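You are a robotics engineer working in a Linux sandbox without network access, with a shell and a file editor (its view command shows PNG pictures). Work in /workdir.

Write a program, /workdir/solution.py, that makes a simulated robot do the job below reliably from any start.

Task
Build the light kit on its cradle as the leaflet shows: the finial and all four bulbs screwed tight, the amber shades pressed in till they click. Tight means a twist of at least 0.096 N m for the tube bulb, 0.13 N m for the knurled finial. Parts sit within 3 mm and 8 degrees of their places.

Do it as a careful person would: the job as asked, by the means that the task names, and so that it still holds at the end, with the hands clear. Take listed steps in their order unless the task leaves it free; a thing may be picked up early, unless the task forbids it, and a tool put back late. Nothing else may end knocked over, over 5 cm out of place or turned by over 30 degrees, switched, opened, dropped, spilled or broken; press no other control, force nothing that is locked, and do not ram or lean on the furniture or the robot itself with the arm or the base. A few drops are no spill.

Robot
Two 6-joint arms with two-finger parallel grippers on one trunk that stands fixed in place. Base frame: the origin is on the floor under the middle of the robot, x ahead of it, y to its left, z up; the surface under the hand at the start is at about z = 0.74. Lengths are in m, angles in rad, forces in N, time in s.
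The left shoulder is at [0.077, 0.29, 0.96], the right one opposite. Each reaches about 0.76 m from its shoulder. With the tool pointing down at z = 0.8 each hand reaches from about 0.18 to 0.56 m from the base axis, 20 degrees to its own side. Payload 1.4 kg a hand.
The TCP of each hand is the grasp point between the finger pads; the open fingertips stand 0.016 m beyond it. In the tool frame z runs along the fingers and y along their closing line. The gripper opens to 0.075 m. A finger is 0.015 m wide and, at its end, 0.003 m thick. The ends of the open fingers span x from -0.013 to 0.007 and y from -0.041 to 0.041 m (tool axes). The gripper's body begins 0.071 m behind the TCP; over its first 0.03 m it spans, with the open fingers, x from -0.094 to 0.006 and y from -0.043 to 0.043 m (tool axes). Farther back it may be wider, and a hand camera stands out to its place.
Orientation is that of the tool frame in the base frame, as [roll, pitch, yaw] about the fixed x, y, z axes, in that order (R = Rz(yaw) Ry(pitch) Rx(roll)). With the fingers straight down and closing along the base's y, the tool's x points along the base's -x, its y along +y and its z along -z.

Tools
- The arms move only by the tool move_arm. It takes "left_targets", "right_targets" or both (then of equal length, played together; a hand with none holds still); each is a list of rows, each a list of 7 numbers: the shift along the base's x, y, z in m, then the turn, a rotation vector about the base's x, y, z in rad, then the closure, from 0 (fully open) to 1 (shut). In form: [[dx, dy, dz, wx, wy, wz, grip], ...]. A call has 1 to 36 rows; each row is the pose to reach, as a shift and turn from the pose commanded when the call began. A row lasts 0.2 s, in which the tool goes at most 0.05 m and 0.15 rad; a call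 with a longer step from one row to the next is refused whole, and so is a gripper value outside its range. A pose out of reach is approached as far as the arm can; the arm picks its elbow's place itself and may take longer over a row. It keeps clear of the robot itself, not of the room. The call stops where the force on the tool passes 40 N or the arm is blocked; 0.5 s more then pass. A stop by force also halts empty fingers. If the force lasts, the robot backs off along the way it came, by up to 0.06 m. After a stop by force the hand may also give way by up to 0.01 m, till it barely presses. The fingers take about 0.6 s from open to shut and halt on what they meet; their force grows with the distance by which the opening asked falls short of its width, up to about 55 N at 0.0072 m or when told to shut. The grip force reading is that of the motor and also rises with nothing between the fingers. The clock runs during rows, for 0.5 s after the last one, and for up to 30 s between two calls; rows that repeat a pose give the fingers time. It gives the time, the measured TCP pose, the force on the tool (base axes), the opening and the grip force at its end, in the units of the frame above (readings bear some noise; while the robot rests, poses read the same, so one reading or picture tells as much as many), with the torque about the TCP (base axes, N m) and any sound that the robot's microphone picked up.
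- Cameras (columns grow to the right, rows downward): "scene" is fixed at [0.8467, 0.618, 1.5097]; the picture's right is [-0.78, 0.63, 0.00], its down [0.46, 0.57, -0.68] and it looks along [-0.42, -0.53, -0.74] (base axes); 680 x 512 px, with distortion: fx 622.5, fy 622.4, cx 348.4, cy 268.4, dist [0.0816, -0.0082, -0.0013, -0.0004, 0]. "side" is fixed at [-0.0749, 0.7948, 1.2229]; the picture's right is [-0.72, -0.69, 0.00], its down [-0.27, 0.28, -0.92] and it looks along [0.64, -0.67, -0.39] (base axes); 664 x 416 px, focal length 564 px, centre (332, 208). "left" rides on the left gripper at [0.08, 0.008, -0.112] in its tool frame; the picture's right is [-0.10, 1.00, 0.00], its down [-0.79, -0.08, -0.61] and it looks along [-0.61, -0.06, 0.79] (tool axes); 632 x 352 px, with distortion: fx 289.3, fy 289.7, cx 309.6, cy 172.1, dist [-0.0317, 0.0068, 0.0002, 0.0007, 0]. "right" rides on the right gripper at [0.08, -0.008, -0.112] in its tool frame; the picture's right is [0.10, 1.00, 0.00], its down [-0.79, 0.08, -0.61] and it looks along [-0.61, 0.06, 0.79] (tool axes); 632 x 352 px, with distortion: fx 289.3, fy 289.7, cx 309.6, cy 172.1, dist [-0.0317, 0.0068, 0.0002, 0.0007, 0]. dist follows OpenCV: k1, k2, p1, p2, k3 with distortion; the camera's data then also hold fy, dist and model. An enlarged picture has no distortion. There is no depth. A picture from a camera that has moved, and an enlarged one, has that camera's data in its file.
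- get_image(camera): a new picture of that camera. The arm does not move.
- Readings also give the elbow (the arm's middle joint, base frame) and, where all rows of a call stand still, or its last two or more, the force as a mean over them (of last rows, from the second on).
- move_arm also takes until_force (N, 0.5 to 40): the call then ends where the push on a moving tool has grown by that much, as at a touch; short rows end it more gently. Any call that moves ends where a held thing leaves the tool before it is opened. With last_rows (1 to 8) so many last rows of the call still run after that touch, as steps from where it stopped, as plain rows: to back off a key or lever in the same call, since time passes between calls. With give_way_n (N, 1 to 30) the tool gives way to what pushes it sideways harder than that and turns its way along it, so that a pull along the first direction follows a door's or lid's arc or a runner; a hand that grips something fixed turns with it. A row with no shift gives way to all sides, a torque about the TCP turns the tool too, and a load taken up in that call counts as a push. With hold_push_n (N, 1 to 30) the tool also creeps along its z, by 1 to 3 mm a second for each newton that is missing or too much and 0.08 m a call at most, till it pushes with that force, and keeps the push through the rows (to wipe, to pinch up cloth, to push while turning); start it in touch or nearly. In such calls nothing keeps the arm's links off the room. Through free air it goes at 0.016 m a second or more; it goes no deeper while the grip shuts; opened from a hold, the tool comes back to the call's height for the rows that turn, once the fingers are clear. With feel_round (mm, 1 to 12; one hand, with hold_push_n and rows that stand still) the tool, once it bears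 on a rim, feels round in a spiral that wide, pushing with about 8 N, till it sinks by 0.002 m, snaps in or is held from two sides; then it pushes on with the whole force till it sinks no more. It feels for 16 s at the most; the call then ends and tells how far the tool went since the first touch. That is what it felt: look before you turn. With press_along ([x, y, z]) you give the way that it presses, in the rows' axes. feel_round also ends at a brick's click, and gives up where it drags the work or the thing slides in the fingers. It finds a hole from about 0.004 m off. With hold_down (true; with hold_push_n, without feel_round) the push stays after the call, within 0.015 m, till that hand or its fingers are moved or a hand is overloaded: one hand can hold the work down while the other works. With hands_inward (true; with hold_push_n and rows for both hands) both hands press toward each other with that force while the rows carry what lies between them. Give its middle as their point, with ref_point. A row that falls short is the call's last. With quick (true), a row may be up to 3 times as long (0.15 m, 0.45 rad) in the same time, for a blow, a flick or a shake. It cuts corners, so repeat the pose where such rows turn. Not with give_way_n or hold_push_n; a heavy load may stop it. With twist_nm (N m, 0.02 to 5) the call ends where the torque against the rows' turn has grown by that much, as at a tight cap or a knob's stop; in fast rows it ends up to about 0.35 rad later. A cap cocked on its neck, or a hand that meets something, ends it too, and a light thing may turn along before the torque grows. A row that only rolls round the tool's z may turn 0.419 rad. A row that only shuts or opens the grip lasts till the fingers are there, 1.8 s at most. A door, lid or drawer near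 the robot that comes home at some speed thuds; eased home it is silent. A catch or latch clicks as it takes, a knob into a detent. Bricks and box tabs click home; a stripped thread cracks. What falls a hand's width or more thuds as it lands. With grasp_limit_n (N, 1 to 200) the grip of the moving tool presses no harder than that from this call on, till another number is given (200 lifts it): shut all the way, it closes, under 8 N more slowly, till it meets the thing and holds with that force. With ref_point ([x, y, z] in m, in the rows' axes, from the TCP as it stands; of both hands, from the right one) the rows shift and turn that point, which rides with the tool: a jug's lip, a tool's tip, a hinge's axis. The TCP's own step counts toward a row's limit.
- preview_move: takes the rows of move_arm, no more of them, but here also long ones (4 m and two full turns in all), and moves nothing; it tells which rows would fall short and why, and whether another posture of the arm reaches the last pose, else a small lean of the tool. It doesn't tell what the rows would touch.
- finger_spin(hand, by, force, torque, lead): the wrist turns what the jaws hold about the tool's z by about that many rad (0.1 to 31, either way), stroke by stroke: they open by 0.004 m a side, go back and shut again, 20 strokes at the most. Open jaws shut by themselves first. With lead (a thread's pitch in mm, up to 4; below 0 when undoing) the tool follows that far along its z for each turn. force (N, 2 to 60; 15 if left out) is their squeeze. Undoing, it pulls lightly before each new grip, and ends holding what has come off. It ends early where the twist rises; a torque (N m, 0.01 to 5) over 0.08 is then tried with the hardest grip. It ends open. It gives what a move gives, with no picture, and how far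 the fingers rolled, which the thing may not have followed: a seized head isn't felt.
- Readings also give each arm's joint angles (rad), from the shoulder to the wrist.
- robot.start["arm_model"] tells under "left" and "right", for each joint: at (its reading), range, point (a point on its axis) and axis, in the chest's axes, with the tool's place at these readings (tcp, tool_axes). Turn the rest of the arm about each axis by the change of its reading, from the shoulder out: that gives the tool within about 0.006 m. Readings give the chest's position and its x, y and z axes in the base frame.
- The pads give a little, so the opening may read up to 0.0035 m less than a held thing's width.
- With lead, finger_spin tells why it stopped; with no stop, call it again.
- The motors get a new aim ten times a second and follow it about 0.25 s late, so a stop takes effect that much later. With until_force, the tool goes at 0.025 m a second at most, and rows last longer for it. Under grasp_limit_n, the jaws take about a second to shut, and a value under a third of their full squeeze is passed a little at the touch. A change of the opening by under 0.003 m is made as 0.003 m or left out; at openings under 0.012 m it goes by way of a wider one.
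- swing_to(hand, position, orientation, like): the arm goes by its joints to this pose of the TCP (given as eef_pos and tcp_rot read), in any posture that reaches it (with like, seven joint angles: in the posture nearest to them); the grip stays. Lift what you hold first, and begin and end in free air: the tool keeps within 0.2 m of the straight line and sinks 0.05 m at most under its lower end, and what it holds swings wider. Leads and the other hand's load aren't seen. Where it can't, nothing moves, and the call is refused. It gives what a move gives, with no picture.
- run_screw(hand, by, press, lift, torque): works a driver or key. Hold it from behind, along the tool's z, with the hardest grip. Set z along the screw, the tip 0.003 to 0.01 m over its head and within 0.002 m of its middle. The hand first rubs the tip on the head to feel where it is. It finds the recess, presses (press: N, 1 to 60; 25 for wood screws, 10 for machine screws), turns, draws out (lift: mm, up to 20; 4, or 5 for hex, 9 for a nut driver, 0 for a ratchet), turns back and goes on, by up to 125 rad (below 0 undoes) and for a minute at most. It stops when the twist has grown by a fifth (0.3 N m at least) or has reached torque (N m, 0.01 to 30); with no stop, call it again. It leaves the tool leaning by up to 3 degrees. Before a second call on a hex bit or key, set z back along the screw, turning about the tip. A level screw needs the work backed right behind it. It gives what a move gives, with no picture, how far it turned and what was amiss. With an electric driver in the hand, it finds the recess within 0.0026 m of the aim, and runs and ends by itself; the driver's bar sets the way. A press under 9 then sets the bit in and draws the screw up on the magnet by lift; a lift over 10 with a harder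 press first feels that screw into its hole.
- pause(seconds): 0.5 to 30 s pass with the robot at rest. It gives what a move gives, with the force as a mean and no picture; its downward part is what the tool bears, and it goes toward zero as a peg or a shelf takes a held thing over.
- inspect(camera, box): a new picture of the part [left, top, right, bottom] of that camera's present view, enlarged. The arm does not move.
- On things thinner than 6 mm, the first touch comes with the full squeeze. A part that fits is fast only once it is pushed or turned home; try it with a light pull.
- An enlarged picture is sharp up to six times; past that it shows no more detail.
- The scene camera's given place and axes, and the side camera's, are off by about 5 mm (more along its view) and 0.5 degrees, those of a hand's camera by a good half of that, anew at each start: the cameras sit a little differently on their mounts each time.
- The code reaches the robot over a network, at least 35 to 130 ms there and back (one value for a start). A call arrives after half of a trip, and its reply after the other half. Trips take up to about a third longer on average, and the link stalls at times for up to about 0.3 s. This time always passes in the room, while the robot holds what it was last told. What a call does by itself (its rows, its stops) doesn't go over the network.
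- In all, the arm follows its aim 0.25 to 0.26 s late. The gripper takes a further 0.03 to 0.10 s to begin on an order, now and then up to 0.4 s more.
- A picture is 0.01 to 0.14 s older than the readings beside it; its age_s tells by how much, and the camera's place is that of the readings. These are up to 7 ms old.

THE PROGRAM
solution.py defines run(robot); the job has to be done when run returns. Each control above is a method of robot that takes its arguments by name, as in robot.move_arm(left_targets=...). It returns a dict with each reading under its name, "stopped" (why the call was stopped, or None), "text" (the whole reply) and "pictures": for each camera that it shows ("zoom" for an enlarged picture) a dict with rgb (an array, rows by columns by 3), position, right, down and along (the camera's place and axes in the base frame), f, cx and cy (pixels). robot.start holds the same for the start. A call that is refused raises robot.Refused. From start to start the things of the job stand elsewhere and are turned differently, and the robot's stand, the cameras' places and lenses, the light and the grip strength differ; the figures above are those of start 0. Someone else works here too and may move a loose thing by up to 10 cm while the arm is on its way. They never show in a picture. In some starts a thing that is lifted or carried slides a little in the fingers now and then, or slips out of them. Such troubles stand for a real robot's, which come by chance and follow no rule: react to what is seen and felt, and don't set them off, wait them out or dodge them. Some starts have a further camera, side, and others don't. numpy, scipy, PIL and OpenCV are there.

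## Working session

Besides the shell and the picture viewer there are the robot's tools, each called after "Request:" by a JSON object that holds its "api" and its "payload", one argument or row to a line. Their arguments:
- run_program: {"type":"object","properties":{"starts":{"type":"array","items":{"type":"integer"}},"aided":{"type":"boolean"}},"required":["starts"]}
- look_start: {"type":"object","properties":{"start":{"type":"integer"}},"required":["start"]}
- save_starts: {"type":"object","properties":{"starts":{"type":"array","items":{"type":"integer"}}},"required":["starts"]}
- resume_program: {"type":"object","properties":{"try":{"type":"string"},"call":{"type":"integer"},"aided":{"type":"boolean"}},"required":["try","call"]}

Start 0 reads:
time: 0.0
left_eef_pos: [0.3048, 0.1343, 0.9878]
left_tcp_rot: [-3.136, -0.002, 3.138]
left_contact_force: [-1.1, 0.6, 0.3]
left_ft_torque: [0.0, -0.06, 0.01]
left_grip_width: 0.0749
left_gripper_force: 0.1
left_joint angles: [0.52, 0.232, 0.0, 1.534, 1.374, 1.566, 0.517]
left_elbow: [0.1301, 0.2599, 1.217]
right_eef_pos: [0.3071, -0.1283, 0.9877]
right_tcp_rot: [3.136, -0.002, -3.135]
right_contact_force: [-0.3, -0.1, -0.2]
right_ft_torque: [0.0, -0.02, 0.01]
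right_grip_width: 0.0749
right_gripper_force: 0.0
right_joint angles: [0.531, 0.253, 0.0, 1.51, 1.379, 1.566, 0.525]
right_elbow: [0.1341, -0.2559, 1.216]
chest position: [-0.0001, -0.0002, 0.96]
chest axes: [[1.0, 0.0004, 0.0], [-0.0004, 1.0, 0.0], [0.0, 0.0, 1.0]]
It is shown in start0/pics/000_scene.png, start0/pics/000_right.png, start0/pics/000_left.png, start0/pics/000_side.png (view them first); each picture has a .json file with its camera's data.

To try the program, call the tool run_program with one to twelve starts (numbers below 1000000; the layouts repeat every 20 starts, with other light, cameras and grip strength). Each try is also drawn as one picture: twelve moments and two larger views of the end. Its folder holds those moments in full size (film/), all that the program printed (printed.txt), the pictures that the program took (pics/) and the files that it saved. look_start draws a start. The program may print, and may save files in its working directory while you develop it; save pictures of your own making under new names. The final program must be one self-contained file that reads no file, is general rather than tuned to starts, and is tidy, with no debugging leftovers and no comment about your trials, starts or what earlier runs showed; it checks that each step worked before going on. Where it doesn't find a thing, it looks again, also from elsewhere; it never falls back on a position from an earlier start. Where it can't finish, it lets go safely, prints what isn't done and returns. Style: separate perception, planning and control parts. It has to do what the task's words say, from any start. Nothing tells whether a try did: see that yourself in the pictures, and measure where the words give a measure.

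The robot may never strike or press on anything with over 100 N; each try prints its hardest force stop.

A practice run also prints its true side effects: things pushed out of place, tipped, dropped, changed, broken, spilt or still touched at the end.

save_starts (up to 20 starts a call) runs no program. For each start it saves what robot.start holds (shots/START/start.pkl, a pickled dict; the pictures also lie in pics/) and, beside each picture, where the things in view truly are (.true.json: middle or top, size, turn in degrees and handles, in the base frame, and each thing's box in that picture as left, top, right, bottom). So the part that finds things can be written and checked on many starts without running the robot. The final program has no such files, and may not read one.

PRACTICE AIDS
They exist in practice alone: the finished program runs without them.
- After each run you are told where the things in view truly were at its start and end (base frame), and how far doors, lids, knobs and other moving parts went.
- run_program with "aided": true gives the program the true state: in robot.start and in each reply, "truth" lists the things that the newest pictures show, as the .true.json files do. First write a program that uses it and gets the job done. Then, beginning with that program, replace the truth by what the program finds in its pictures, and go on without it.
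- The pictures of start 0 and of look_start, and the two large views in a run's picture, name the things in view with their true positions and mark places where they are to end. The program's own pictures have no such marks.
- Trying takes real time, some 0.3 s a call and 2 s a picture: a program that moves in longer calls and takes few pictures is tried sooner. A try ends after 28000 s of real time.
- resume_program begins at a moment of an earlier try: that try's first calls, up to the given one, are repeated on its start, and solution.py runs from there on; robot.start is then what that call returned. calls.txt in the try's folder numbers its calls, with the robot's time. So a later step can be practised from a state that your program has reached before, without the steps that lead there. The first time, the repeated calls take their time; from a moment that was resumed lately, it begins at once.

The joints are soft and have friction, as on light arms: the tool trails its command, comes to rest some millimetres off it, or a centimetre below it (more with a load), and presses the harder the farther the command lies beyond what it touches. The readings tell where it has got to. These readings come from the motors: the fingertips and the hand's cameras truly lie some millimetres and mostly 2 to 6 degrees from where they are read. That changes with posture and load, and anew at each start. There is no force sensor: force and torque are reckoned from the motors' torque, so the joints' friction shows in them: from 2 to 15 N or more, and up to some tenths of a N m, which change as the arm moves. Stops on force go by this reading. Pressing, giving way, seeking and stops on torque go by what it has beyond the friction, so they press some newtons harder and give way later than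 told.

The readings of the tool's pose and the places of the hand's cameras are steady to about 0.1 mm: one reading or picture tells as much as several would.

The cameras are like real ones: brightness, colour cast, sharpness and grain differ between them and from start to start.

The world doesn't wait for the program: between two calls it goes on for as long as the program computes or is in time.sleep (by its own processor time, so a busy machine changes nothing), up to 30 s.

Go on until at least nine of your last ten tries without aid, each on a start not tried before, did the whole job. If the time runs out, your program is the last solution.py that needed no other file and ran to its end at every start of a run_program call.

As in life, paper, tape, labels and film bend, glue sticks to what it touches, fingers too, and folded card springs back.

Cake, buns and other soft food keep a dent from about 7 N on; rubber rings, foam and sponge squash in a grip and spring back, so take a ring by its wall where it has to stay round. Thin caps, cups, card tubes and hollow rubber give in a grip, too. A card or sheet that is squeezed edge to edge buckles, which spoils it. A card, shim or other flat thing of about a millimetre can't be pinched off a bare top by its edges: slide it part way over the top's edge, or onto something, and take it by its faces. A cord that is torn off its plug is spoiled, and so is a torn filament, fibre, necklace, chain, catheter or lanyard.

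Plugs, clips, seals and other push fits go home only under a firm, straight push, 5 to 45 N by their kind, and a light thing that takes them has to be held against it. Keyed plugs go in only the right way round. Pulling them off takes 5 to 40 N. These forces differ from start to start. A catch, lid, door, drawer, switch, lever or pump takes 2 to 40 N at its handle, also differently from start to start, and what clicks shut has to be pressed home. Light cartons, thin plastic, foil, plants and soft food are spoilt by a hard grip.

```bash
cd /workdir; ls -laR . | head -50; cat start0/pics/*.json; nproc; python3 -c "import cv2, scipy, numpy; print(cv2.__version__, scipy.__version__, numpy.__version__)"
```

```text
.:
total 16
drwxr-xr-x  4 agent agent 4096 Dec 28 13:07 .
drwxr-xr-x 22 root  root  4096 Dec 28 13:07 ..
drwxr-xr-x  2 agent agent 4096 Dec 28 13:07 pics
drwxr-xr-x  3 agent agent 4096 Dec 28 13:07 start0

./pics:
total 8
drwxr-xr-x 2 agent agent 4096 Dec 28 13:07 .
drwxr-xr-x 4 agent agent 4096 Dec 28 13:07 ..

./start0:
total 12
drwxr-xr-x 3 agent agent 4096 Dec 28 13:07 .
drwxr-xr-x 4 agent agent 4096 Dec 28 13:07 ..
drwxr-xr-x 2 agent agent 4096 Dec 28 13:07 pics

./start0/pics:
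total 1692
drwxr-xr-x 2 agent agent   4096 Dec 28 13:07 .
drwxr-xr-x 3 agent agent   4096 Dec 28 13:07 ..
-rw-r--r-- 1 agent agent    278 Jan  1  1970 000_left.json
-rw-r--r-- 1 agent agent 359774 Jan  1  1970 000_left.png
-rw-r--r-- 1 agent agent    274 Jan  1  1970 000_right.json
-rw-r--r-- 1 agent agent 334066 Jan  1  1970 000_right.png
-rw-r--r-- 1 agent agent    277 Jan  1  1970 000_scene.json
-rw-r--r-- 1 agent agent 575194 Jan  1  1970 000_scene.png
-rw-r--r-- 1 agent agent    198 Jan  1  1970 000_side.json
-rw-r--r-- 1 agent agent 431477 Jan  1  1970 000_side.png
{"position": [0.2249, 0.1421, 1.0997], "right": [0.0987, 0.9951, -0.0044], "down": [0.7889, -0.0756, 0.6099], "along": [0.6065, -0.0637, -0.7925], "f": 289.3, "cx": 309.6, "cy": 172.1, "fy": 289.7, "dist": [-0.0317, 0.0068, 0.0002, 0.0007, 0], "model": "radial", "age_s": 0.018}{"position": [0.227, -0.1372, 1.0994], "right": [-0.1059, 0.9944, 0.0056], "down": [0.789, 0.0805, 0.609], "along": [0.6052, 0.0689, -0.7932], "f": 289.3, "cx": 309.6, "cy": 172.1, "fy": 289.7, "dist": [-0.0317, 0.0068, 0.0002, 0.0007, 0], "model": "radial", "age_s": 0.025}{"position": [0.8467, 0.618, 1.5097], "right": [-0.7796, 0.6263, 0.0], "down": [0.4605, 0.5732, -0.6778], "along": [-0.4245, -0.5284, -0.7353], "f": 622.5, "cx": 348.4, "cy": 268.4, "fy": 622.4, "dist": [0.0816, -0.0082, -0.0013, -0.0004, 0], "model": "radial", "age_s": 0.033}{"position": [-0.0749, 0.7948, 1.2229], "right": [-0.7209, -0.693, 0.0], "down": [-0.2676, 0.2784, -0.9224], "along": [0.6393, -0.665, -0.3862], "f": 563.6, "cx": 332.0, "cy": 208.0, "age_s": 0.015}2
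4.12.0 1.16.1 2.3.5
```

View /workdir/start0/pics/000_scene.png

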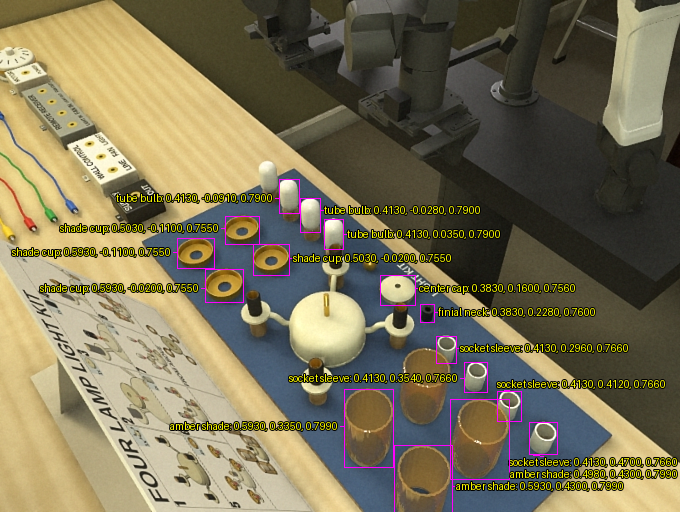

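View /workdir/start0/pics/000_right.png

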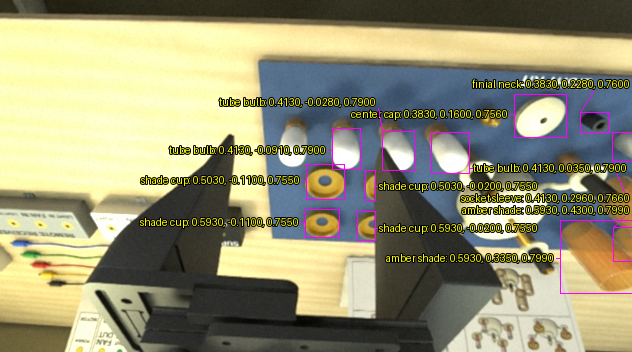

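View /workdir/start0/pics/000_left.png

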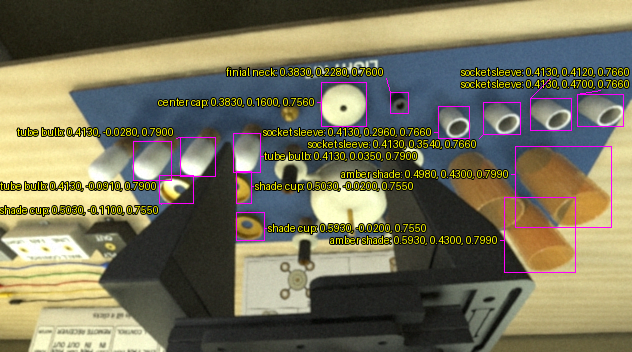

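View /workdir/start0/pics/000_side.png

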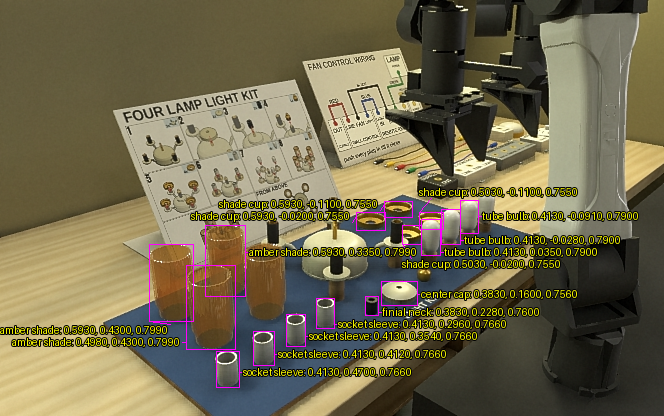

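Request:
{"api": "save_starts", "payload": {
  "starts": [0,1,2,3,4,5,6,7,8,9,10,11,12,13,14,15,16,17,18,19]
}}

```text
shots/0: start.pkl, pics/000_scene.true.json, pics/000_right.true.json, pics/000_left.true.json, pics/000_side.true.json
shots/1: start.pkl, pics/000_scene.true.json, pics/000_right.true.json, pics/000_left.true.json, pics/000_side.true.json
shots/2: start.pkl, pics/000_scene.true.json, pics/000_right.true.json, pics/000_left.true.json, pics/000_side.true.json
shots/3: start.pkl, pics/000_scene.true.json, pics/000_right.true.json, pics/000_left.true.json, pics/000_side.true.json
shots/4: start.pkl, pics/000_scene.true.json, pics/000_right.true.json, pics/000_left.true.json, pics/000_side.true.json
shots/5: start.pkl, pics/000_scene.true.json, pics/000_right.true.json, pics/000_left.true.json, pics/000_side.true.json
shots/6: start.pkl, pics/000_scene.true.json, pics/000_right.true.json, pics/000_left.true.json, pics/000_side.true.json
shots/7: start.pkl, pics/000_scene.true.json, pics/000_right.true.json, pics/000_left.true.json, pics/000_side.true.json
shots/8: start.pkl, pics/000_scene.true.json, pics/000_right.true.json, pics/000_left.true.json, pics/000_side.true.json
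shots/9: start.pkl, pics/000_scene.true.json, pics/000_right.true.json, pics/000_left.true.json, pics/000_side.true.json
shots/10: start.pkl, pics/000_scene.true.json, pics/000_right.true.json, pics/000_left.true.json, pics/000_side.true.json
shots/11: start.pkl, pics/000_scene.true.json, pics/000_right.true.json, pics/000_left.true.json, pics/000_side.true.json
shots/12: start.pkl, pics/000_scene.true.json, pics/000_right.true.json, pics/000_left.true.json, pics/000_side.true.json
shots/13: start.pkl, pics/000_scene.true.json, pics/000_right.true.json, pics/000_left.true.json, pics/000_side.true.json
shots/14: start.pkl, pics/000_scene.true.json, pics/000_right.true.json, pics/000_left.true.json, pics/000_side.true.json
shots/15: start.pkl, pics/000_scene.true.json, pics/000_right.true.json, pics/000_left.true.json, pics/000_side.true.json
shots/16: start.pkl, pics/000_scene.true.json, pics/000_right.true.json, pics/000_left.true.json, pics/000_side.true.json
shots/17: start.pkl, pics/000_scene.true.json, pics/000_right.true.json, pics/000_left.true.json, pics/000_side.true.json
shots/18: start.pkl, pics/000_scene.true.json, pics/000_right.true.json, pics/000_left.true.json, pics/000_side.true.json
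shots/19: start.pkl, pics/000_scene.true.json, pics/000_right.true.json, pics/000_left.true.json, pics/000_side.true.json
```

```bash
cd /workdir; ls -R shots | head -40; free -g; python3 -c "import sys; print(sys.version)"; pip list 2>/dev/null | head -50
```

```text
shots:
0
1
10
11
12
13
14
15
16
17
18
19
2
3
4
5
6
7
8
9

shots/0:
pics
start.pkl

shots/0/pics:
000_left.json
000_left.png
000_left.true.json
000_right.json
000_right.png
000_right.true.json
000_scene.json
000_scene.png
000_scene.true.json
000_side.json
000_side.png
000_side.true.json

               total        used        free      shared  buff/cache   available
Mem:               3           0           3           0           0           3
Swap:              0           0           0
3.13.15 (main, Aug  5 2026, 12:25:43) [GCC 15.3.0]
```

```bash
cd /workdir; cat shots/0/pics/000_scene.true.json | python3 -m json.tool | head -150; python3 -c "
import pickle
d=pickle.load(open('shots/0/start.pkl','rb'))
for k,v in d.items():
    if k=='pictures':
        for c,p in v.items(): print(c,{a:(b.shape if hasattr(b,'shape') else b) for a,b in p.items()})
    else: print(k,v)
"; python3 -c "import matplotlib; print(matplotlib.__version__)"; python3 -c "import sklearn"; python3 -c "import torch"; which gcc g++ cc
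```

```text
{
    "time_s": 0.0,
    "things": [
        {
            "name": "shade cup",
            "centre": [
                0.593,
                -0.02,
                0.755
            ],
            "size": [
                0.058,
                0.058,
                0.013
            ],
            "yaw": -90.0,
            "tilt": 0,
            "foot_top_z": [
                0.749,
                0.762
            ],
            "box": [
                205,
                269,
                243,
                302
            ]
        },
        {
            "name": "socket sleeve",
            "centre": [
                0.413,
                0.47,
                0.766
            ],
            "size": [
                0.026,
                0.025,
                0.034
            ],
            "yaw": -90.0,
            "tilt": 0,
            "foot_top_z": [
                0.749,
                0.783
            ],
            "box": [
                529,
                422,
                557,
                454
            ]
        },
        {
            "name": "shade cup",
            "centre": [
                0.593,
                -0.11,
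                0.755
            ],
            "size": [
                0.058,
                0.058,
                0.013
            ],
            "yaw": -90.0,
            "tilt": 0,
            "foot_top_z": [
                0.749,
                0.762
            ],
            "box": [
                177,
                238,
                214,
                268
            ]
        },
        {
            "name": "socket sleeve",
            "centre": [
                0.413,
                0.412,
                0.766
            ],
            "size": [
                0.026,
                0.025,
                0.034
            ],
            "yaw": -90.0,
            "tilt": 0,
            "foot_top_z": [
                0.749,
                0.783
            ],
            "box": [
                497,
                391,
                521,
                421
            ]
        },
        {
            "name": "shade cup",
            "centre": [
                0.503,
                -0.02,
                0.755
            ],
            "size": [
                0.058,
                0.058,
                0.013
            ],
            "yaw": -90.0,
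            "tilt": 0,
            "foot_top_z": [
                0.749,
                0.762
            ],
            "box": [
                253,
                244,
                289,
                275
            ]
        },
        {
            "name": "socket sleeve",
            "centre": [
                0.413,
                0.354,
                0.766
            ],
            "size": [
                0.026,
                0.025,
                0.034
            ],
            "yaw": -90.0,
            "tilt": 0,
            "foot_top_z": [
                0.749,
                0.783
            ],
            "box": [
                464,
                362,
                487,
stopped None
text time: 0.0
left_eef_pos: [0.3048, 0.1343, 0.9878]
left_tcp_rot: [-3.136, -0.002, 3.138]
left_contact_force: [-1.1, 0.6, 0.3]
left_ft_torque: [0.0, -0.06, 0.01]
left_grip_width: 0.0749
left_gripper_force: 0.1
left_joint angles: [0.52, 0.232, 0.0, 1.534, 1.374, 1.566, 0.517]
left_elbow: [0.1301, 0.2599, 1.217]
right_eef_pos: [0.3071, -0.1283, 0.9877]
right_tcp_rot: [3.136, -0.002, -3.135]
right_contact_force: [-0.3, -0.1, -0.2]
right_ft_torque: [0.0, -0.02, 0.01]
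right_grip_width: 0.0749
right_gripper_force: 0.0
right_joint angles: [0.531, 0.253, 0.0, 1.51, 1.379, 1.566, 0.525]
right_elbow: [0.1341, -0.2559, 1.216]
chest position: [-0.0001, -0.0002, 0.96]
chest axes: [[1.0, 0.0004, 0.0], [-0.0004, 1.0, 0.0], [0.0, 0.0, 1.0]]
time 0.0
left_eef_pos [0.3048, 0.1343, 0.9878]
left_tcp_rot [-3.136, -0.002, 3.138]
left_contact_force [-1.1, 0.6, 0.3]
left_ft_torque [0.0, -0.06, 0.01]
left_grip_width 0.0749
left_gripper_force 0.1
left_joint angles [0.52, 0.232, 0.0, 1.534, 1.374, 1.566, 0.517]
left_elbow [0.1301, 0.2599, 1.217]
right_eef_pos [0.3071, -0.1283, 0.9877]
right_tcp_rot [3.136, -0.002, -3.135]
right_contact_force [-0.3, -0.1, -0.2]
right_ft_torque [0.0, -0.02, 0.01]
right_grip_width 0.0749
right_gripper_force 0.0
right_joint angles [0.531, 0.253, 0.0, 1.51, 1.379, 1.566, 0.525]
right_elbow [0.1341, -0.2559, 1.216]
chest position [-0.0001, -0.0002, 0.96]
chest axes [[1.0, 0.0004, 0.0], [-0.0004, 1.0, 0.0], [0.0, 0.0, 1.0]]
scene {'position': (3,), 'right': (3,), 'down': (3,), 'along': (3,), 'f': 622.5, 'cx': 348.4, 'cy': 268.4, 'fy': 622.4, 'dist': (5,), 'model': 'radial', 'age_s': 0.033, 'rgb': (512, 680, 3)}
right {'position': (3,), 'right': (3,), 'down': (3,), 'along': (3,), 'f': 289.3, 'cx': 309.6, 'cy': 172.1, 'fy': 289.7, 'dist': (5,), 'model': 'radial', 'age_s': 0.025, 'rgb': (352, 632, 3)}
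left {'position': (3,), 'right': (3,), 'down': (3,), 'along': (3,), 'f': 289.3, 'cx': 309.6, 'cy': 172.1, 'fy': 289.7, 'dist': (5,), 'model': 'radial', 'age_s': 0.018, 'rgb': (352, 632, 3)}
side {'position': (3,), 'right': (3,), 'down': (3,), 'along': (3,), 'f': 563.6, 'cx': 332.0, 'cy': 208.0, 'age_s': 0.015, 'rgb': (416, 664, 3)}
arm_model {'left': {'at': [0.51976, 0.23248, 0.0, 1.53414, 1.37375, 1.56626, 0.51627], 'range': [[-2.58309, 3.01942], [-1.53589, 2.05949], [0.0, 0.0], [0.03491, 3.05433], [-1.53589, 1.53589], [0.03491, 3.10669], [-2.05949, 2.05949]], 'point': [[0.06, 0.3, -0.0409], [0.0773, 0.29, 0.0], [0.0773, 0.29, 0.0], [0.1301, 0.2598, 0.2569], [0.3488, 0.1347, 0.2681], [0.3832, 0.115, 0.1942], [0.3489, 0.1345, 0.1588]], 'axis': [[0.0, 0.0, -1.0], [0.4967, 0.8679, 0.0], [0.0, 0.0, 0.0], [0.4967, 0.8679, 0.0], [0.4967, 0.8679, 0.0], [0.8679, -0.4967, 0.0013], [0.0011, 0.0045, 1.0]], 'slides': [False, False, False, False, False, False, False], 'tcp': [0.3047, 0.1341, 0.0279], 'tool_axes': [[-1.0, 0.0036, 0.0011], [0.0036, 1.0, -0.0045], [-0.0011, -0.0045, -1.0]]}, 'right': {'at': [0.53058, 0.2522, 0.0, 1.50988, 1.37881, 1.56539, 0.52465], 'range': [[-2.58309, 3.01942], [-1.53589, 2.05949], [0.0, 0.0], [0.03491, 3.05433], [-1.53589, 1.53589], [0.03491, 3.10669], [-2.05949, 2.05949]], 'point': [[0.06, -0.3, -0.0409], [0.0772, -0.2899, 0.0], [0.0772, -0.2899, 0.0], [0.1341, -0.2565, 0.2556], [0.3514, -0.129, 0.268], [0.3855, -0.109, 0.194], [0.3513, -0.1288, 0.1587]], 'axis': [[0.0, 0.0, 1.0], [-0.5061, 0.8625, 0.0], [0.0, 0.0, 0.0], [-0.5061, 0.8625, 0.0], [-0.5061, 0.8625, 0.0], [-0.8625, -0.5061, -0.0007], [-0.0022, 0.005, -1.0]], 'slides': [False, False, False, False, False, False, False], 'tcp': [0.3071, -0.1284, 0.0277], 'tool_axes': [[-1.0, -0.0059, 0.0021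], [-0.0059, 1.0, 0.005], [-0.0022, 0.005, -1.0]]}}Traceback (most recent call last):
  File "<string>", line 1, in <module>
    import matplotlib; print(matplotlib.__version__)
    ^^^^^^^^^^^^^^^^^
ModuleNotFoundError: No module named 'matplotlib'
Traceback (most recent call last):
  File "<string>", line 1, in <module>
    import sklearn
ModuleNotFoundError: No module named 'sklearn'
Traceback (most recent call last):
  File "<string>", line 1, in <module>
    import torch
ModuleNotFoundError: No module named 'torch'
which: no gcc in (/usr/local/sbin:/usr/local/bin:/usr/sbin:/usr/bin:/sbin:/bin)
which: no g++ in (/usr/local/sbin:/usr/local/bin:/usr/sbin:/usr/bin:/sbin:/bin)
which: no cc in (/usr/local/sbin:/usr/local/bin:/usr/sbin:/usr/bin:/sbin:/bin)
```

```bash
cd /workdir; python3 -c "
import json,glob
for s in range(20):
    allt={}
    for f in sorted(glob.glob(f'shots/{s}/pics/*.true.json')):
        d=json.load(open(f))
        if s==0: print(f, d)
    print(s,[f.split('/')[-1] for f in glob.glob(f'shots/{s}/pics/*.png')])
"
```

```text
shots/0/pics/000_left.true.json {'time_s': 0.0, 'things': [{'name': 'shade cup', 'centre': [0.593, -0.02, 0.755], 'size': [0.058, 0.058, 0.013], 'yaw': -90.0, 'tilt': 0, 'foot_top_z': [0.749, 0.762], 'box': [236, 212, 264, 240]}, {'name': 'socket sleeve', 'centre': [0.413, 0.47, 0.766], 'size': [0.026, 0.025, 0.034], 'yaw': -90.0, 'tilt': 0, 'foot_top_z': [0.749, 0.783], 'box': [577, 94, 623, 126]}, {'name': 'shade cup', 'centre': [0.593, -0.11, 0.755], 'size': [0.058, 0.058, 0.013], 'yaw': -90.0, 'tilt': 0, 'foot_top_z': [0.749, 0.762]}, {'name': 'socket sleeve', 'centre': [0.413, 0.412, 0.766], 'size': [0.026, 0.025, 0.034], 'yaw': -90.0, 'tilt': 0, 'foot_top_z': [0.749, 0.783], 'box': [530, 98, 571, 130]}, {'name': 'shade cup',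 'centre': [0.503, -0.02, 0.755], 'size': [0.058, 0.058, 0.013], 'yaw': -90.0, 'tilt': 0, 'foot_top_z': [0.749, 0.762], 'box': [236, 171, 251, 203]}, {'name': 'socket sleeve', 'centre': [0.413, 0.354, 0.766], 'size': [0.026, 0.025, 0.034], 'yaw': -90.0, 'tilt': 0, 'foot_top_z': [0.749, 0.783], 'box': [483, 102, 520, 134]}, {'name': 'shade cup', 'centre': [0.503, -0.11, 0.755], 'size': [0.058, 0.058, 0.013], 'yaw': -90.0, 'tilt': 0, 'foot_top_z': [0.749, 0.762], 'box': [159, 175, 193, 203]}, {'name': 'socket sleeve', 'centre': [0.413, 0.296, 0.766], 'size': [0.026, 0.025, 0.034], 'yaw': -90.0, 'tilt': 0, 'foot_top_z': [0.749, 0.783], 'box': [438, 106, 469, 138]}, {'name': 'center cap', 'centre': [0.383, 0.16, 0.756], 'size': [0.056, 0.056, 0.014], 'yaw': -90.0, 'tilt': 0, 'foot_top_z': [0.749, 0.763], 'box': [321, 82, 366, 126]}, {'name': 'finial neck', 'centre': [0.383, 0.228, 0.76], 'size': [0.018, 0.017, 0.022], 'yaw': -90.0, 'tilt': 0, 'foot_top_z': [0.749, 0.771], 'box': [390, 92, 408, 113]}, {'name': 'tube bulb', 'centre': [0.413, 0.035, 0.79], 'size': [0.032, 0.032, 0.076], 'yaw': 90.0, 'tilt': 0, 'foot_top_z': [0.752, 0.828], 'box': [233, 133, 260, 172]}, {'name': 'amber shade', 'centre': [0.593, 0.43, 0.799], 'size': [0.059, 0.059, 0.1], 'yaw': 90.0, 'tilt': 0, 'foot_top_z': [0.749, 0.849], 'box': [504, 197, 575, 272]}, {'name': 'tube bulb', 'centre': [0.413, -0.028, 0.79], 'size': [0.032, 0.032, 0.076], 'yaw': 90.0, 'tilt': 0, 'foot_top_z': [0.752, 0.828], 'box': [180, 137, 215, 176]}, {'name': 'amber shade', 'centre': [0.593, 0.335, 0.799], 'size': [0.059, 0.059, 0.1], 'yaw': 90.0, 'tilt': 0, 'foot_top_z': [0.749, 0.849]}, {'name': 'tube bulb', 'centre': [0.413, -0.091, 0.79], 'size': [0.032, 0.032, 0.076], 'yaw': 90.0, 'tilt': 0, 'foot_top_z': [0.752, 0.828],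 'box': [133, 141, 171, 180]}, {'name': 'amber shade', 'centre': [0.498, 0.43, 0.799], 'size': [0.059, 0.059, 0.1], 'yaw': 90.0, 'tilt': 0, 'foot_top_z': [0.749, 0.849], 'box': [515, 146, 611, 227]}]}
shots/0/pics/000_right.true.json {'time_s': 0.0, 'things': [{'name': 'shade cup', 'centre': [0.593, -0.02, 0.755], 'size': [0.058, 0.058, 0.013], 'yaw': -90.0, 'tilt': 0, 'foot_top_z': [0.749, 0.762], 'box': [357, 211, 375, 240]}, {'name': 'socket sleeve', 'centre': [0.413, 0.47, 0.766], 'size': [0.026, 0.025, 0.034], 'yaw': -90.0, 'tilt': 0, 'foot_top_z': [0.749, 0.783]}, {'name': 'shade cup', 'centre': [0.593, -0.11, 0.755], 'size': [0.058, 0.058, 0.013], 'yaw': -90.0, 'tilt': 0, 'foot_top_z': [0.749, 0.762], 'box': [305, 209, 339, 237]}, {'name': 'socket sleeve', 'centre': [0.413, 0.412, 0.766], 'size': [0.026, 0.025, 0.034], 'yaw': -90.0, 'tilt': 0, 'foot_top_z': [0.749, 0.783]}, {'name': 'shade cup', 'centre': [0.503, -0.02, 0.755], 'size': [0.058, 0.058, 0.013], 'yaw': -90.0, 'tilt': 0, 'foot_top_z': [0.749, 0.762], 'box': [365, 170, 375, 200]}, {'name': 'socket sleeve', 'centre': [0.413, 0.354, 0.766], 'size': [0.026, 0.025, 0.034], 'yaw': -90.0, 'tilt': 0, 'foot_top_z': [0.749, 0.783]}, {'name': 'shade cup', 'centre': [0.503, -0.11, 0.755], 'size': [0.058, 0.058, 0.013], 'yaw': -90.0, 'tilt': 0, 'foot_top_z': [0.749, 0.762], 'box': [306, 164, 344, 199]}, {'name': 'socket sleeve', 'centre': [0.413, 0.296, 0.766], 'size': [0.026, 0.025, 0.034], 'yaw': -90.0, 'tilt': 0, 'foot_top_z': [0.749, 0.783], 'box': [612, 132, 636, 161]}, {'name': 'center cap', 'centre': [0.383, 0.16, 0.756], 'size': [0.056, 0.056, 0.014], 'yaw': -90.0, 'tilt': 0, 'foot_top_z': [0.749, 0.763], 'box': [514, 94, 566, 137]}, {'name': 'finial neck', 'centre': [0.383, 0.228, 0.76], 'size': [0.018, 0.017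, 0.022], 'yaw': -90.0, 'tilt': 0, 'foot_top_z': [0.749, 0.771], 'box': [580, 112, 609, 132]}, {'name': 'tube bulb', 'centre': [0.413, 0.035, 0.79], 'size': [0.032, 0.032, 0.076], 'yaw': 90.0, 'tilt': 0, 'foot_top_z': [0.752, 0.828], 'box': [431, 132, 469, 173]}, {'name': 'amber shade', 'centre': [0.593, 0.43, 0.799], 'size': [0.059, 0.059, 0.1], 'yaw': 90.0, 'tilt': 0, 'foot_top_z': [0.749, 0.849], 'box': [613, 227, 636, 261]}, {'name': 'tube bulb', 'centre': [0.413, -0.028, 0.79], 'size': [0.032, 0.032, 0.076], 'yaw': 90.0, 'tilt': 0, 'foot_top_z': [0.752, 0.828], 'box': [382, 131, 414, 170]}, {'name': 'amber shade', 'centre': [0.593, 0.335, 0.799], 'size': [0.059, 0.059, 0.1], 'yaw': 90.0, 'tilt': 0, 'foot_top_z': [0.749, 0.849], 'box': [560, 220, 636, 293]}, {'name': 'tube bulb', 'centre': [0.413, -0.091, 0.79], 'size': [0.032, 0.032, 0.076], 'yaw': 90.0, 'tilt': 0, 'foot_top_z': [0.752, 0.828], 'box': [332, 128, 360, 169]}, {'name': 'amber shade', 'centre': [0.498, 0.43, 0.799], 'size': [0.059, 0.059, 0.1], 'yaw': 90.0, 'tilt': 0, 'foot_top_z': [0.749, 0.849]}]}
shots/0/pics/000_scene.true.json {'time_s': 0.0, 'things': [{'name': 'shade cup', 'centre': [0.593, -0.02, 0.755], 'size': [0.058, 0.058, 0.013], 'yaw': -90.0, 'tilt': 0, 'foot_top_z': [0.749, 0.762], 'box': [205, 269, 243, 302]}, {'name': 'socket sleeve', 'centre': [0.413, 0.47, 0.766], 'size': [0.026, 0.025, 0.034], 'yaw': -90.0, 'tilt': 0, 'foot_top_z': [0.749, 0.783], 'box': [529, 422, 557, 454]}, {'name': 'shade cup', 'centre': [0.593, -0.11, 0.755], 'size': [0.058, 0.058, 0.013], 'yaw': -90.0, 'tilt': 0, 'foot_top_z': [0.749, 0.762], 'box': [177, 238, 214, 268]}, {'name': 'socket sleeve', 'centre': [0.413, 0.412, 0.766], 'size': [0.026, 0.025, 0.034], 'yaw': -90.0, 'tilt': 0, 'foot_top_z': [0.749, 0.783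], 'box': [497, 391, 521, 421]}, {'name': 'shade cup', 'centre': [0.503, -0.02, 0.755], 'size': [0.058, 0.058, 0.013], 'yaw': -90.0, 'tilt': 0, 'foot_top_z': [0.749, 0.762], 'box': [253, 244, 289, 275]}, {'name': 'socket sleeve', 'centre': [0.413, 0.354, 0.766], 'size': [0.026, 0.025, 0.034], 'yaw': -90.0, 'tilt': 0, 'foot_top_z': [0.749, 0.783], 'box': [464, 362, 487, 392]}, {'name': 'shade cup', 'centre': [0.503, -0.11, 0.755], 'size': [0.058, 0.058, 0.013], 'yaw': -90.0, 'tilt': 0, 'foot_top_z': [0.749, 0.762], 'box': [225, 216, 259, 244]}, {'name': 'socket sleeve', 'centre': [0.413, 0.296, 0.766], 'size': [0.026, 0.025, 0.034], 'yaw': -90.0, 'tilt': 0, 'foot_top_z': [0.749, 0.783], 'box': [436, 336, 456, 363]}, {'name': 'center cap', 'centre': [0.383, 0.16, 0.756], 'size': [0.056, 0.056, 0.014], 'yaw': -90.0, 'tilt': 0, 'foot_top_z': [0.749, 0.763], 'box': [380, 275, 415, 305]}, {'name': 'finial neck', 'centre': [0.383, 0.228, 0.76], 'size': [0.018, 0.017, 0.022], 'yaw': -90.0, 'tilt': 0, 'foot_top_z': [0.749, 0.771], 'box': [420, 304, 434, 322]}, {'name': 'tube bulb', 'centre': [0.413, 0.035, 0.79], 'size': [0.032, 0.032, 0.076], 'yaw': 90.0, 'tilt': 0, 'foot_top_z': [0.752, 0.828], 'box': [324, 219, 343, 249]}, {'name': 'amber shade', 'centre': [0.593, 0.43, 0.799], 'size': [0.059, 0.059, 0.1], 'yaw': 90.0, 'tilt': 0, 'foot_top_z': [0.749, 0.849], 'box': [394, 445, 452, 528]}, {'name': 'tube bulb', 'centre': [0.413, -0.028, 0.79], 'size': [0.032, 0.032, 0.076], 'yaw': 90.0, 'tilt': 0, 'foot_top_z': [0.752, 0.828], 'box': [300, 198, 320, 232]}, {'name': 'amber shade', 'centre': [0.593, 0.335, 0.799], 'size': [0.059, 0.059, 0.1], 'yaw': 90.0, 'tilt': 0, 'foot_top_z': [0.749, 0.849], 'box': [344, 389, 393, 467]}, {'name': 'tube bulb', 'centre': [0.413, -0.091, 0.79],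 'size': [0.032, 0.032, 0.076], 'yaw': 90.0, 'tilt': 0, 'foot_top_z': [0.752, 0.828], 'box': [279, 179, 299, 213]}, {'name': 'amber shade', 'centre': [0.498, 0.43, 0.799], 'size': [0.059, 0.059, 0.1], 'yaw': 90.0, 'tilt': 0, 'foot_top_z': [0.749, 0.849], 'box': [450, 399, 509, 479]}]}
shots/0/pics/000_side.true.json {'time_s': 0.0, 'things': [{'name': 'shade cup', 'centre': [0.593, -0.02, 0.755], 'size': [0.058, 0.058, 0.013], 'yaw': -90.0, 'tilt': 0, 'foot_top_z': [0.749, 0.762], 'box': [356, 212, 385, 230]}, {'name': 'socket sleeve', 'centre': [0.413, 0.47, 0.766], 'size': [0.026, 0.025, 0.034], 'yaw': -90.0, 'tilt': 0, 'foot_top_z': [0.749, 0.783], 'box': [216, 351, 239, 387]}, {'name': 'shade cup', 'centre': [0.593, -0.11, 0.755], 'size': [0.058, 0.058, 0.013], 'yaw': -90.0, 'tilt': 0, 'foot_top_z': [0.749, 0.762], 'box': [384, 201, 412, 217]}, {'name': 'socket sleeve', 'centre': [0.413, 0.412, 0.766], 'size': [0.026, 0.025, 0.034], 'yaw': -90.0, 'tilt': 0, 'foot_top_z': [0.749, 0.783], 'box': [253, 331, 274, 365]}, {'name': 'shade cup', 'centre': [0.503, -0.02, 0.755], 'size': [0.058, 0.058, 0.013], 'yaw': -90.0, 'tilt': 0, 'foot_top_z': [0.749, 0.762], 'box': [402, 225, 421, 244]}, {'name': 'socket sleeve', 'centre': [0.413, 0.354, 0.766], 'size': [0.026, 0.025, 0.034], 'yaw': -90.0, 'tilt': 0, 'foot_top_z': [0.749, 0.783], 'box': [286, 314, 305, 346]}, {'name': 'shade cup', 'centre': [0.503, -0.11, 0.755], 'size': [0.058, 0.058, 0.013], 'yaw': -90.0, 'tilt': 0, 'foot_top_z': [0.749, 0.762], 'box': [419, 212, 443, 229]}, {'name': 'socket sleeve', 'centre': [0.413, 0.296, 0.766], 'size': [0.026, 0.025, 0.034], 'yaw': -90.0, 'tilt': 0, 'foot_top_z': [0.749, 0.783], 'box': [316, 298, 334, 328]}, {'name': 'center cap', 'centre': [0.383, 0.16, 0.756], 'size': [0.056, 0.056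, 0.014], 'yaw': -90.0, 'tilt': 0, 'foot_top_z': [0.749, 0.763], 'box': [381, 281, 417, 305]}, {'name': 'finial neck', 'centre': [0.383, 0.228, 0.76], 'size': [0.018, 0.017, 0.022], 'yaw': -90.0, 'tilt': 0, 'foot_top_z': [0.749, 0.771], 'box': [365, 296, 378, 315]}, {'name': 'tube bulb', 'centre': [0.413, 0.035, 0.79], 'size': [0.032, 0.032, 0.076], 'yaw': 90.0, 'tilt': 0, 'foot_top_z': [0.752, 0.828], 'box': [421, 219, 440, 255]}, {'name': 'amber shade', 'centre': [0.593, 0.43, 0.799], 'size': [0.059, 0.059, 0.1], 'yaw': 90.0, 'tilt': 0, 'foot_top_z': [0.749, 0.849], 'box': [149, 244, 193, 321]}, {'name': 'tube bulb', 'centre': [0.413, -0.028, 0.79], 'size': [0.032, 0.032, 0.076], 'yaw': 90.0, 'tilt': 0, 'foot_top_z': [0.752, 0.828], 'box': [441, 209, 460, 244]}, {'name': 'amber shade', 'centre': [0.593, 0.335, 0.799], 'size': [0.059, 0.059, 0.1], 'yaw': 90.0, 'tilt': 0, 'foot_top_z': [0.749, 0.849], 'box': [205, 225, 245, 296]}, {'name': 'tube bulb', 'centre': [0.413, -0.091, 0.79], 'size': [0.032, 0.032, 0.076], 'yaw': 90.0, 'tilt': 0, 'foot_top_z': [0.752, 0.828], 'box': [460, 200, 478, 233]}, {'name': 'amber shade', 'centre': [0.498, 0.43, 0.799], 'size': [0.059, 0.059, 0.1], 'yaw': 90.0, 'tilt': 0, 'foot_top_z': [0.749, 0.849], 'box': [186, 265, 235, 349]}]}
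0 ['000_scene.png', '000_left.png', '000_right.png', '000_side.png']
1 ['000_scene.png', '000_left.png', '000_right.png', '000_side.png']
2 ['000_scene.png', '000_left.png', '000_right.png', '000_side.png']
3 ['000_scene.png', '000_left.png', '000_right.png', '000_side.png']
4 ['000_scene.png', '000_left.png', '000_right.png', '000_side.png']
5 ['000_scene.png', '000_left.png', '000_right.png', '000_side.png']
6 ['000_scene.png', '000_left.png', '000_right.png', '000_side.png']
7 ['000_scene.png', '000_left.png', '000_right.png', '000_side.png']
8 ['000_scene.png', '000_left.png', '000_right.png', '000_side.png']
9 ['000_scene.png', '000_left.png', '000_right.png', '000_side.png']
10 ['000_scene.png', '000_left.png', '000_right.png', '000_side.png']
11 ['000_scene.png', '000_left.png', '000_right.png', '000_side.png']
12 ['000_scene.png', '000_left.png', '000_right.png', '000_side.png']
13 ['000_scene.png', '000_left.png', '000_right.png', '000_side.png']
14 ['000_scene.png', '000_left.png', '000_right.png', '000_side.png']
15 ['000_scene.png', '000_left.png', '000_right.png', '000_side.png']
16 ['000_scene.png', '000_left.png', '000_right.png', '000_side.png']
17 ['000_scene.png', '000_left.png', '000_right.png', '000_side.png']
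18 ['000_scene.png', '000_left.png', '000_right.png', '000_side.png']
19 ['000_scene.png', '000_left.png', '000_right.png', '000_side.png']
```

```bash
cd /workdir; mkdir -p tmp; python3 -c "
import pickle, numpy as np, cv2
for cam in ['scene','side']:
  for part in range(2):
    ims=[]
    for s in range(part*10,part*10+10):
        d=pickle.load(open(f'shots/{s}/start.pkl','rb'))
        p=d['pictures'].get(cam)
        im=p['rgb'][:,:,::-1].copy()
        print(s,cam,im.shape,np.round(p['position'],3),p['f'],p.get('dist'))
        im=cv2.resize(im,(500,376))
        cv2.putText(im,str(s),(5,25),0,1,(0,0,255),2)
        ims.append(im)
    ims+= [np.zeros_like(ims[0])]*2
    cv2.imwrite(f'tmp/{cam}{part}.png',np.vstack([np.hstack(ims[i*4:i*4+4]) for i in range(3)]))
"
```

```text
0 scene (512, 680, 3) [0.847 0.618 1.51 ] 622.5 [ 0.0816 -0.0082 -0.0013 -0.0004  0.    ]
1 scene (512, 680, 3) [0.064 0.8   1.345] 622.1 [ 0.0816 -0.0082 -0.0013 -0.0004  0.    ]
2 scene (512, 680, 3) [0.917 0.434 1.57 ] 564.8 [ 0.0816 -0.0082 -0.0013 -0.0004  0.    ]
3 scene (512, 680, 3) [ 0.877 -0.138  1.591] 598.5 [ 0.0816 -0.0082 -0.0013 -0.0004  0.    ]
4 scene (512, 680, 3) [0.4   0.694 1.611] 573.3 [ 0.0816 -0.0082 -0.0013 -0.0004  0.    ]
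5 scene (512, 680, 3) [ 0.175 -0.498  1.697] 699.5 [ 0.0816 -0.0082 -0.0013 -0.0004  0.    ]
6 scene (512, 680, 3) [0.354 0.679 1.609] 572.2 [ 0.0816 -0.0082 -0.0013 -0.0004  0.    ]
7 scene (512, 680, 3) [0.216 0.823 1.412] 597.2 [ 0.0816 -0.0082 -0.0013 -0.0004  0.    ]
8 scene (512, 680, 3) [ 0.535 -0.37   1.603] 670.9 [ 0.0816 -0.0082 -0.0013 -0.0004  0.    ]
9 scene (512, 680, 3) [-0.235  0.958  1.585] 699.5 [ 0.0816 -0.0082 -0.0013 -0.0004  0.    ]
10 scene (512, 680, 3) [0.515 0.634 1.633] 565.1 [ 0.0816 -0.0082 -0.0013 -0.0004  0.    ]
11 scene (512, 680, 3) [ 0.184 -0.564  1.65 ] 699.5 [ 0.0816 -0.0082 -0.0013 -0.0004  0.    ]
12 scene (512, 680, 3) [0.548 0.704 1.568] 570.5 [ 0.0816 -0.0082 -0.0013 -0.0004  0.    ]
13 scene (512, 680, 3) [0.83  0.553 1.568] 616.6 [ 0.0816 -0.0082 -0.0013 -0.0004  0.    ]
14 scene (512, 680, 3) [-0.085  0.699  1.364] 699.5 [ 0.0816 -0.0082 -0.0013 -0.0004  0.    ]
15 scene (512, 680, 3) [-0.207  0.987  1.53 ] 699.5 [ 0.0816 -0.0082 -0.0013 -0.0004  0.    ]
16 scene (512, 680, 3) [0.166 0.807 1.413] 607.4 [ 0.0816 -0.0082 -0.0013 -0.0004  0.    ]
17 scene (512, 680, 3) [ 0.589 -0.387  1.565] 610.4 [ 0.0816 -0.0082 -0.0013 -0.0004  0.    ]
18 scene (512, 680, 3) [0.704 0.617 1.592] 541.9 [ 0.0816 -0.0082 -0.0013 -0.0004  0.    ]
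19 scene (512, 680, 3) [ 0.312 -0.544  1.423] 631.5 [ 0.0816 -0.0082 -0.0013 -0.0004  0.    ]
0 side (416, 664, 3) [-0.075  0.795  1.223] 563.6 None
1 side (416, 664, 3) [ 0.14  -0.61   1.138] 556.3 None
2 side (416, 664, 3) [ 0.348 -0.66   1.152] 541.3 None
3 side (416, 664, 3) [ 0.321 -0.674  1.087] 563.6 None
4 side (416, 664, 3) [ 0.274 -0.679  1.091] 571.5 None
5 side (416, 664, 3) [-0.097  0.771  1.178] 549.3 None
6 side (416, 664, 3) [0.23  1.266 1.208] 571.5 None
7 side (416, 664, 3) [ 0.117 -0.603  1.134] 571.5 None
8 side (416, 664, 3) [ 0.175 -0.648  1.122] 571.5 None
9 side (416, 664, 3) [ 0.242 -0.671  1.101] 571.5 None
10 side (416, 664, 3) [ 0.036 -0.938  1.223] 571.5 None
11 side (416, 664, 3) [0.601 1.217 1.372] 571.5 None
12 side (416, 664, 3) [ 0.264 -0.653  1.075] 564.7 None
13 side (416, 664, 3) [0.271 0.949 1.218] 510.9 None
14 side (416, 664, 3) [0.068 1.277 1.197] 571.5 None
15 side (416, 664, 3) [ 0.266 -0.647  1.156] 571.5 None
16 side (416, 664, 3) [ 0.039 -0.565  1.15 ] 571.5 None
17 side (416, 664, 3) [0.279 0.914 1.276] 490.4 None
18 side (416, 664, 3) [ 0.185 -0.974  1.236] 571.5 None
19 side (416, 664, 3) [0.771 0.85  1.283] 549.2 None
```

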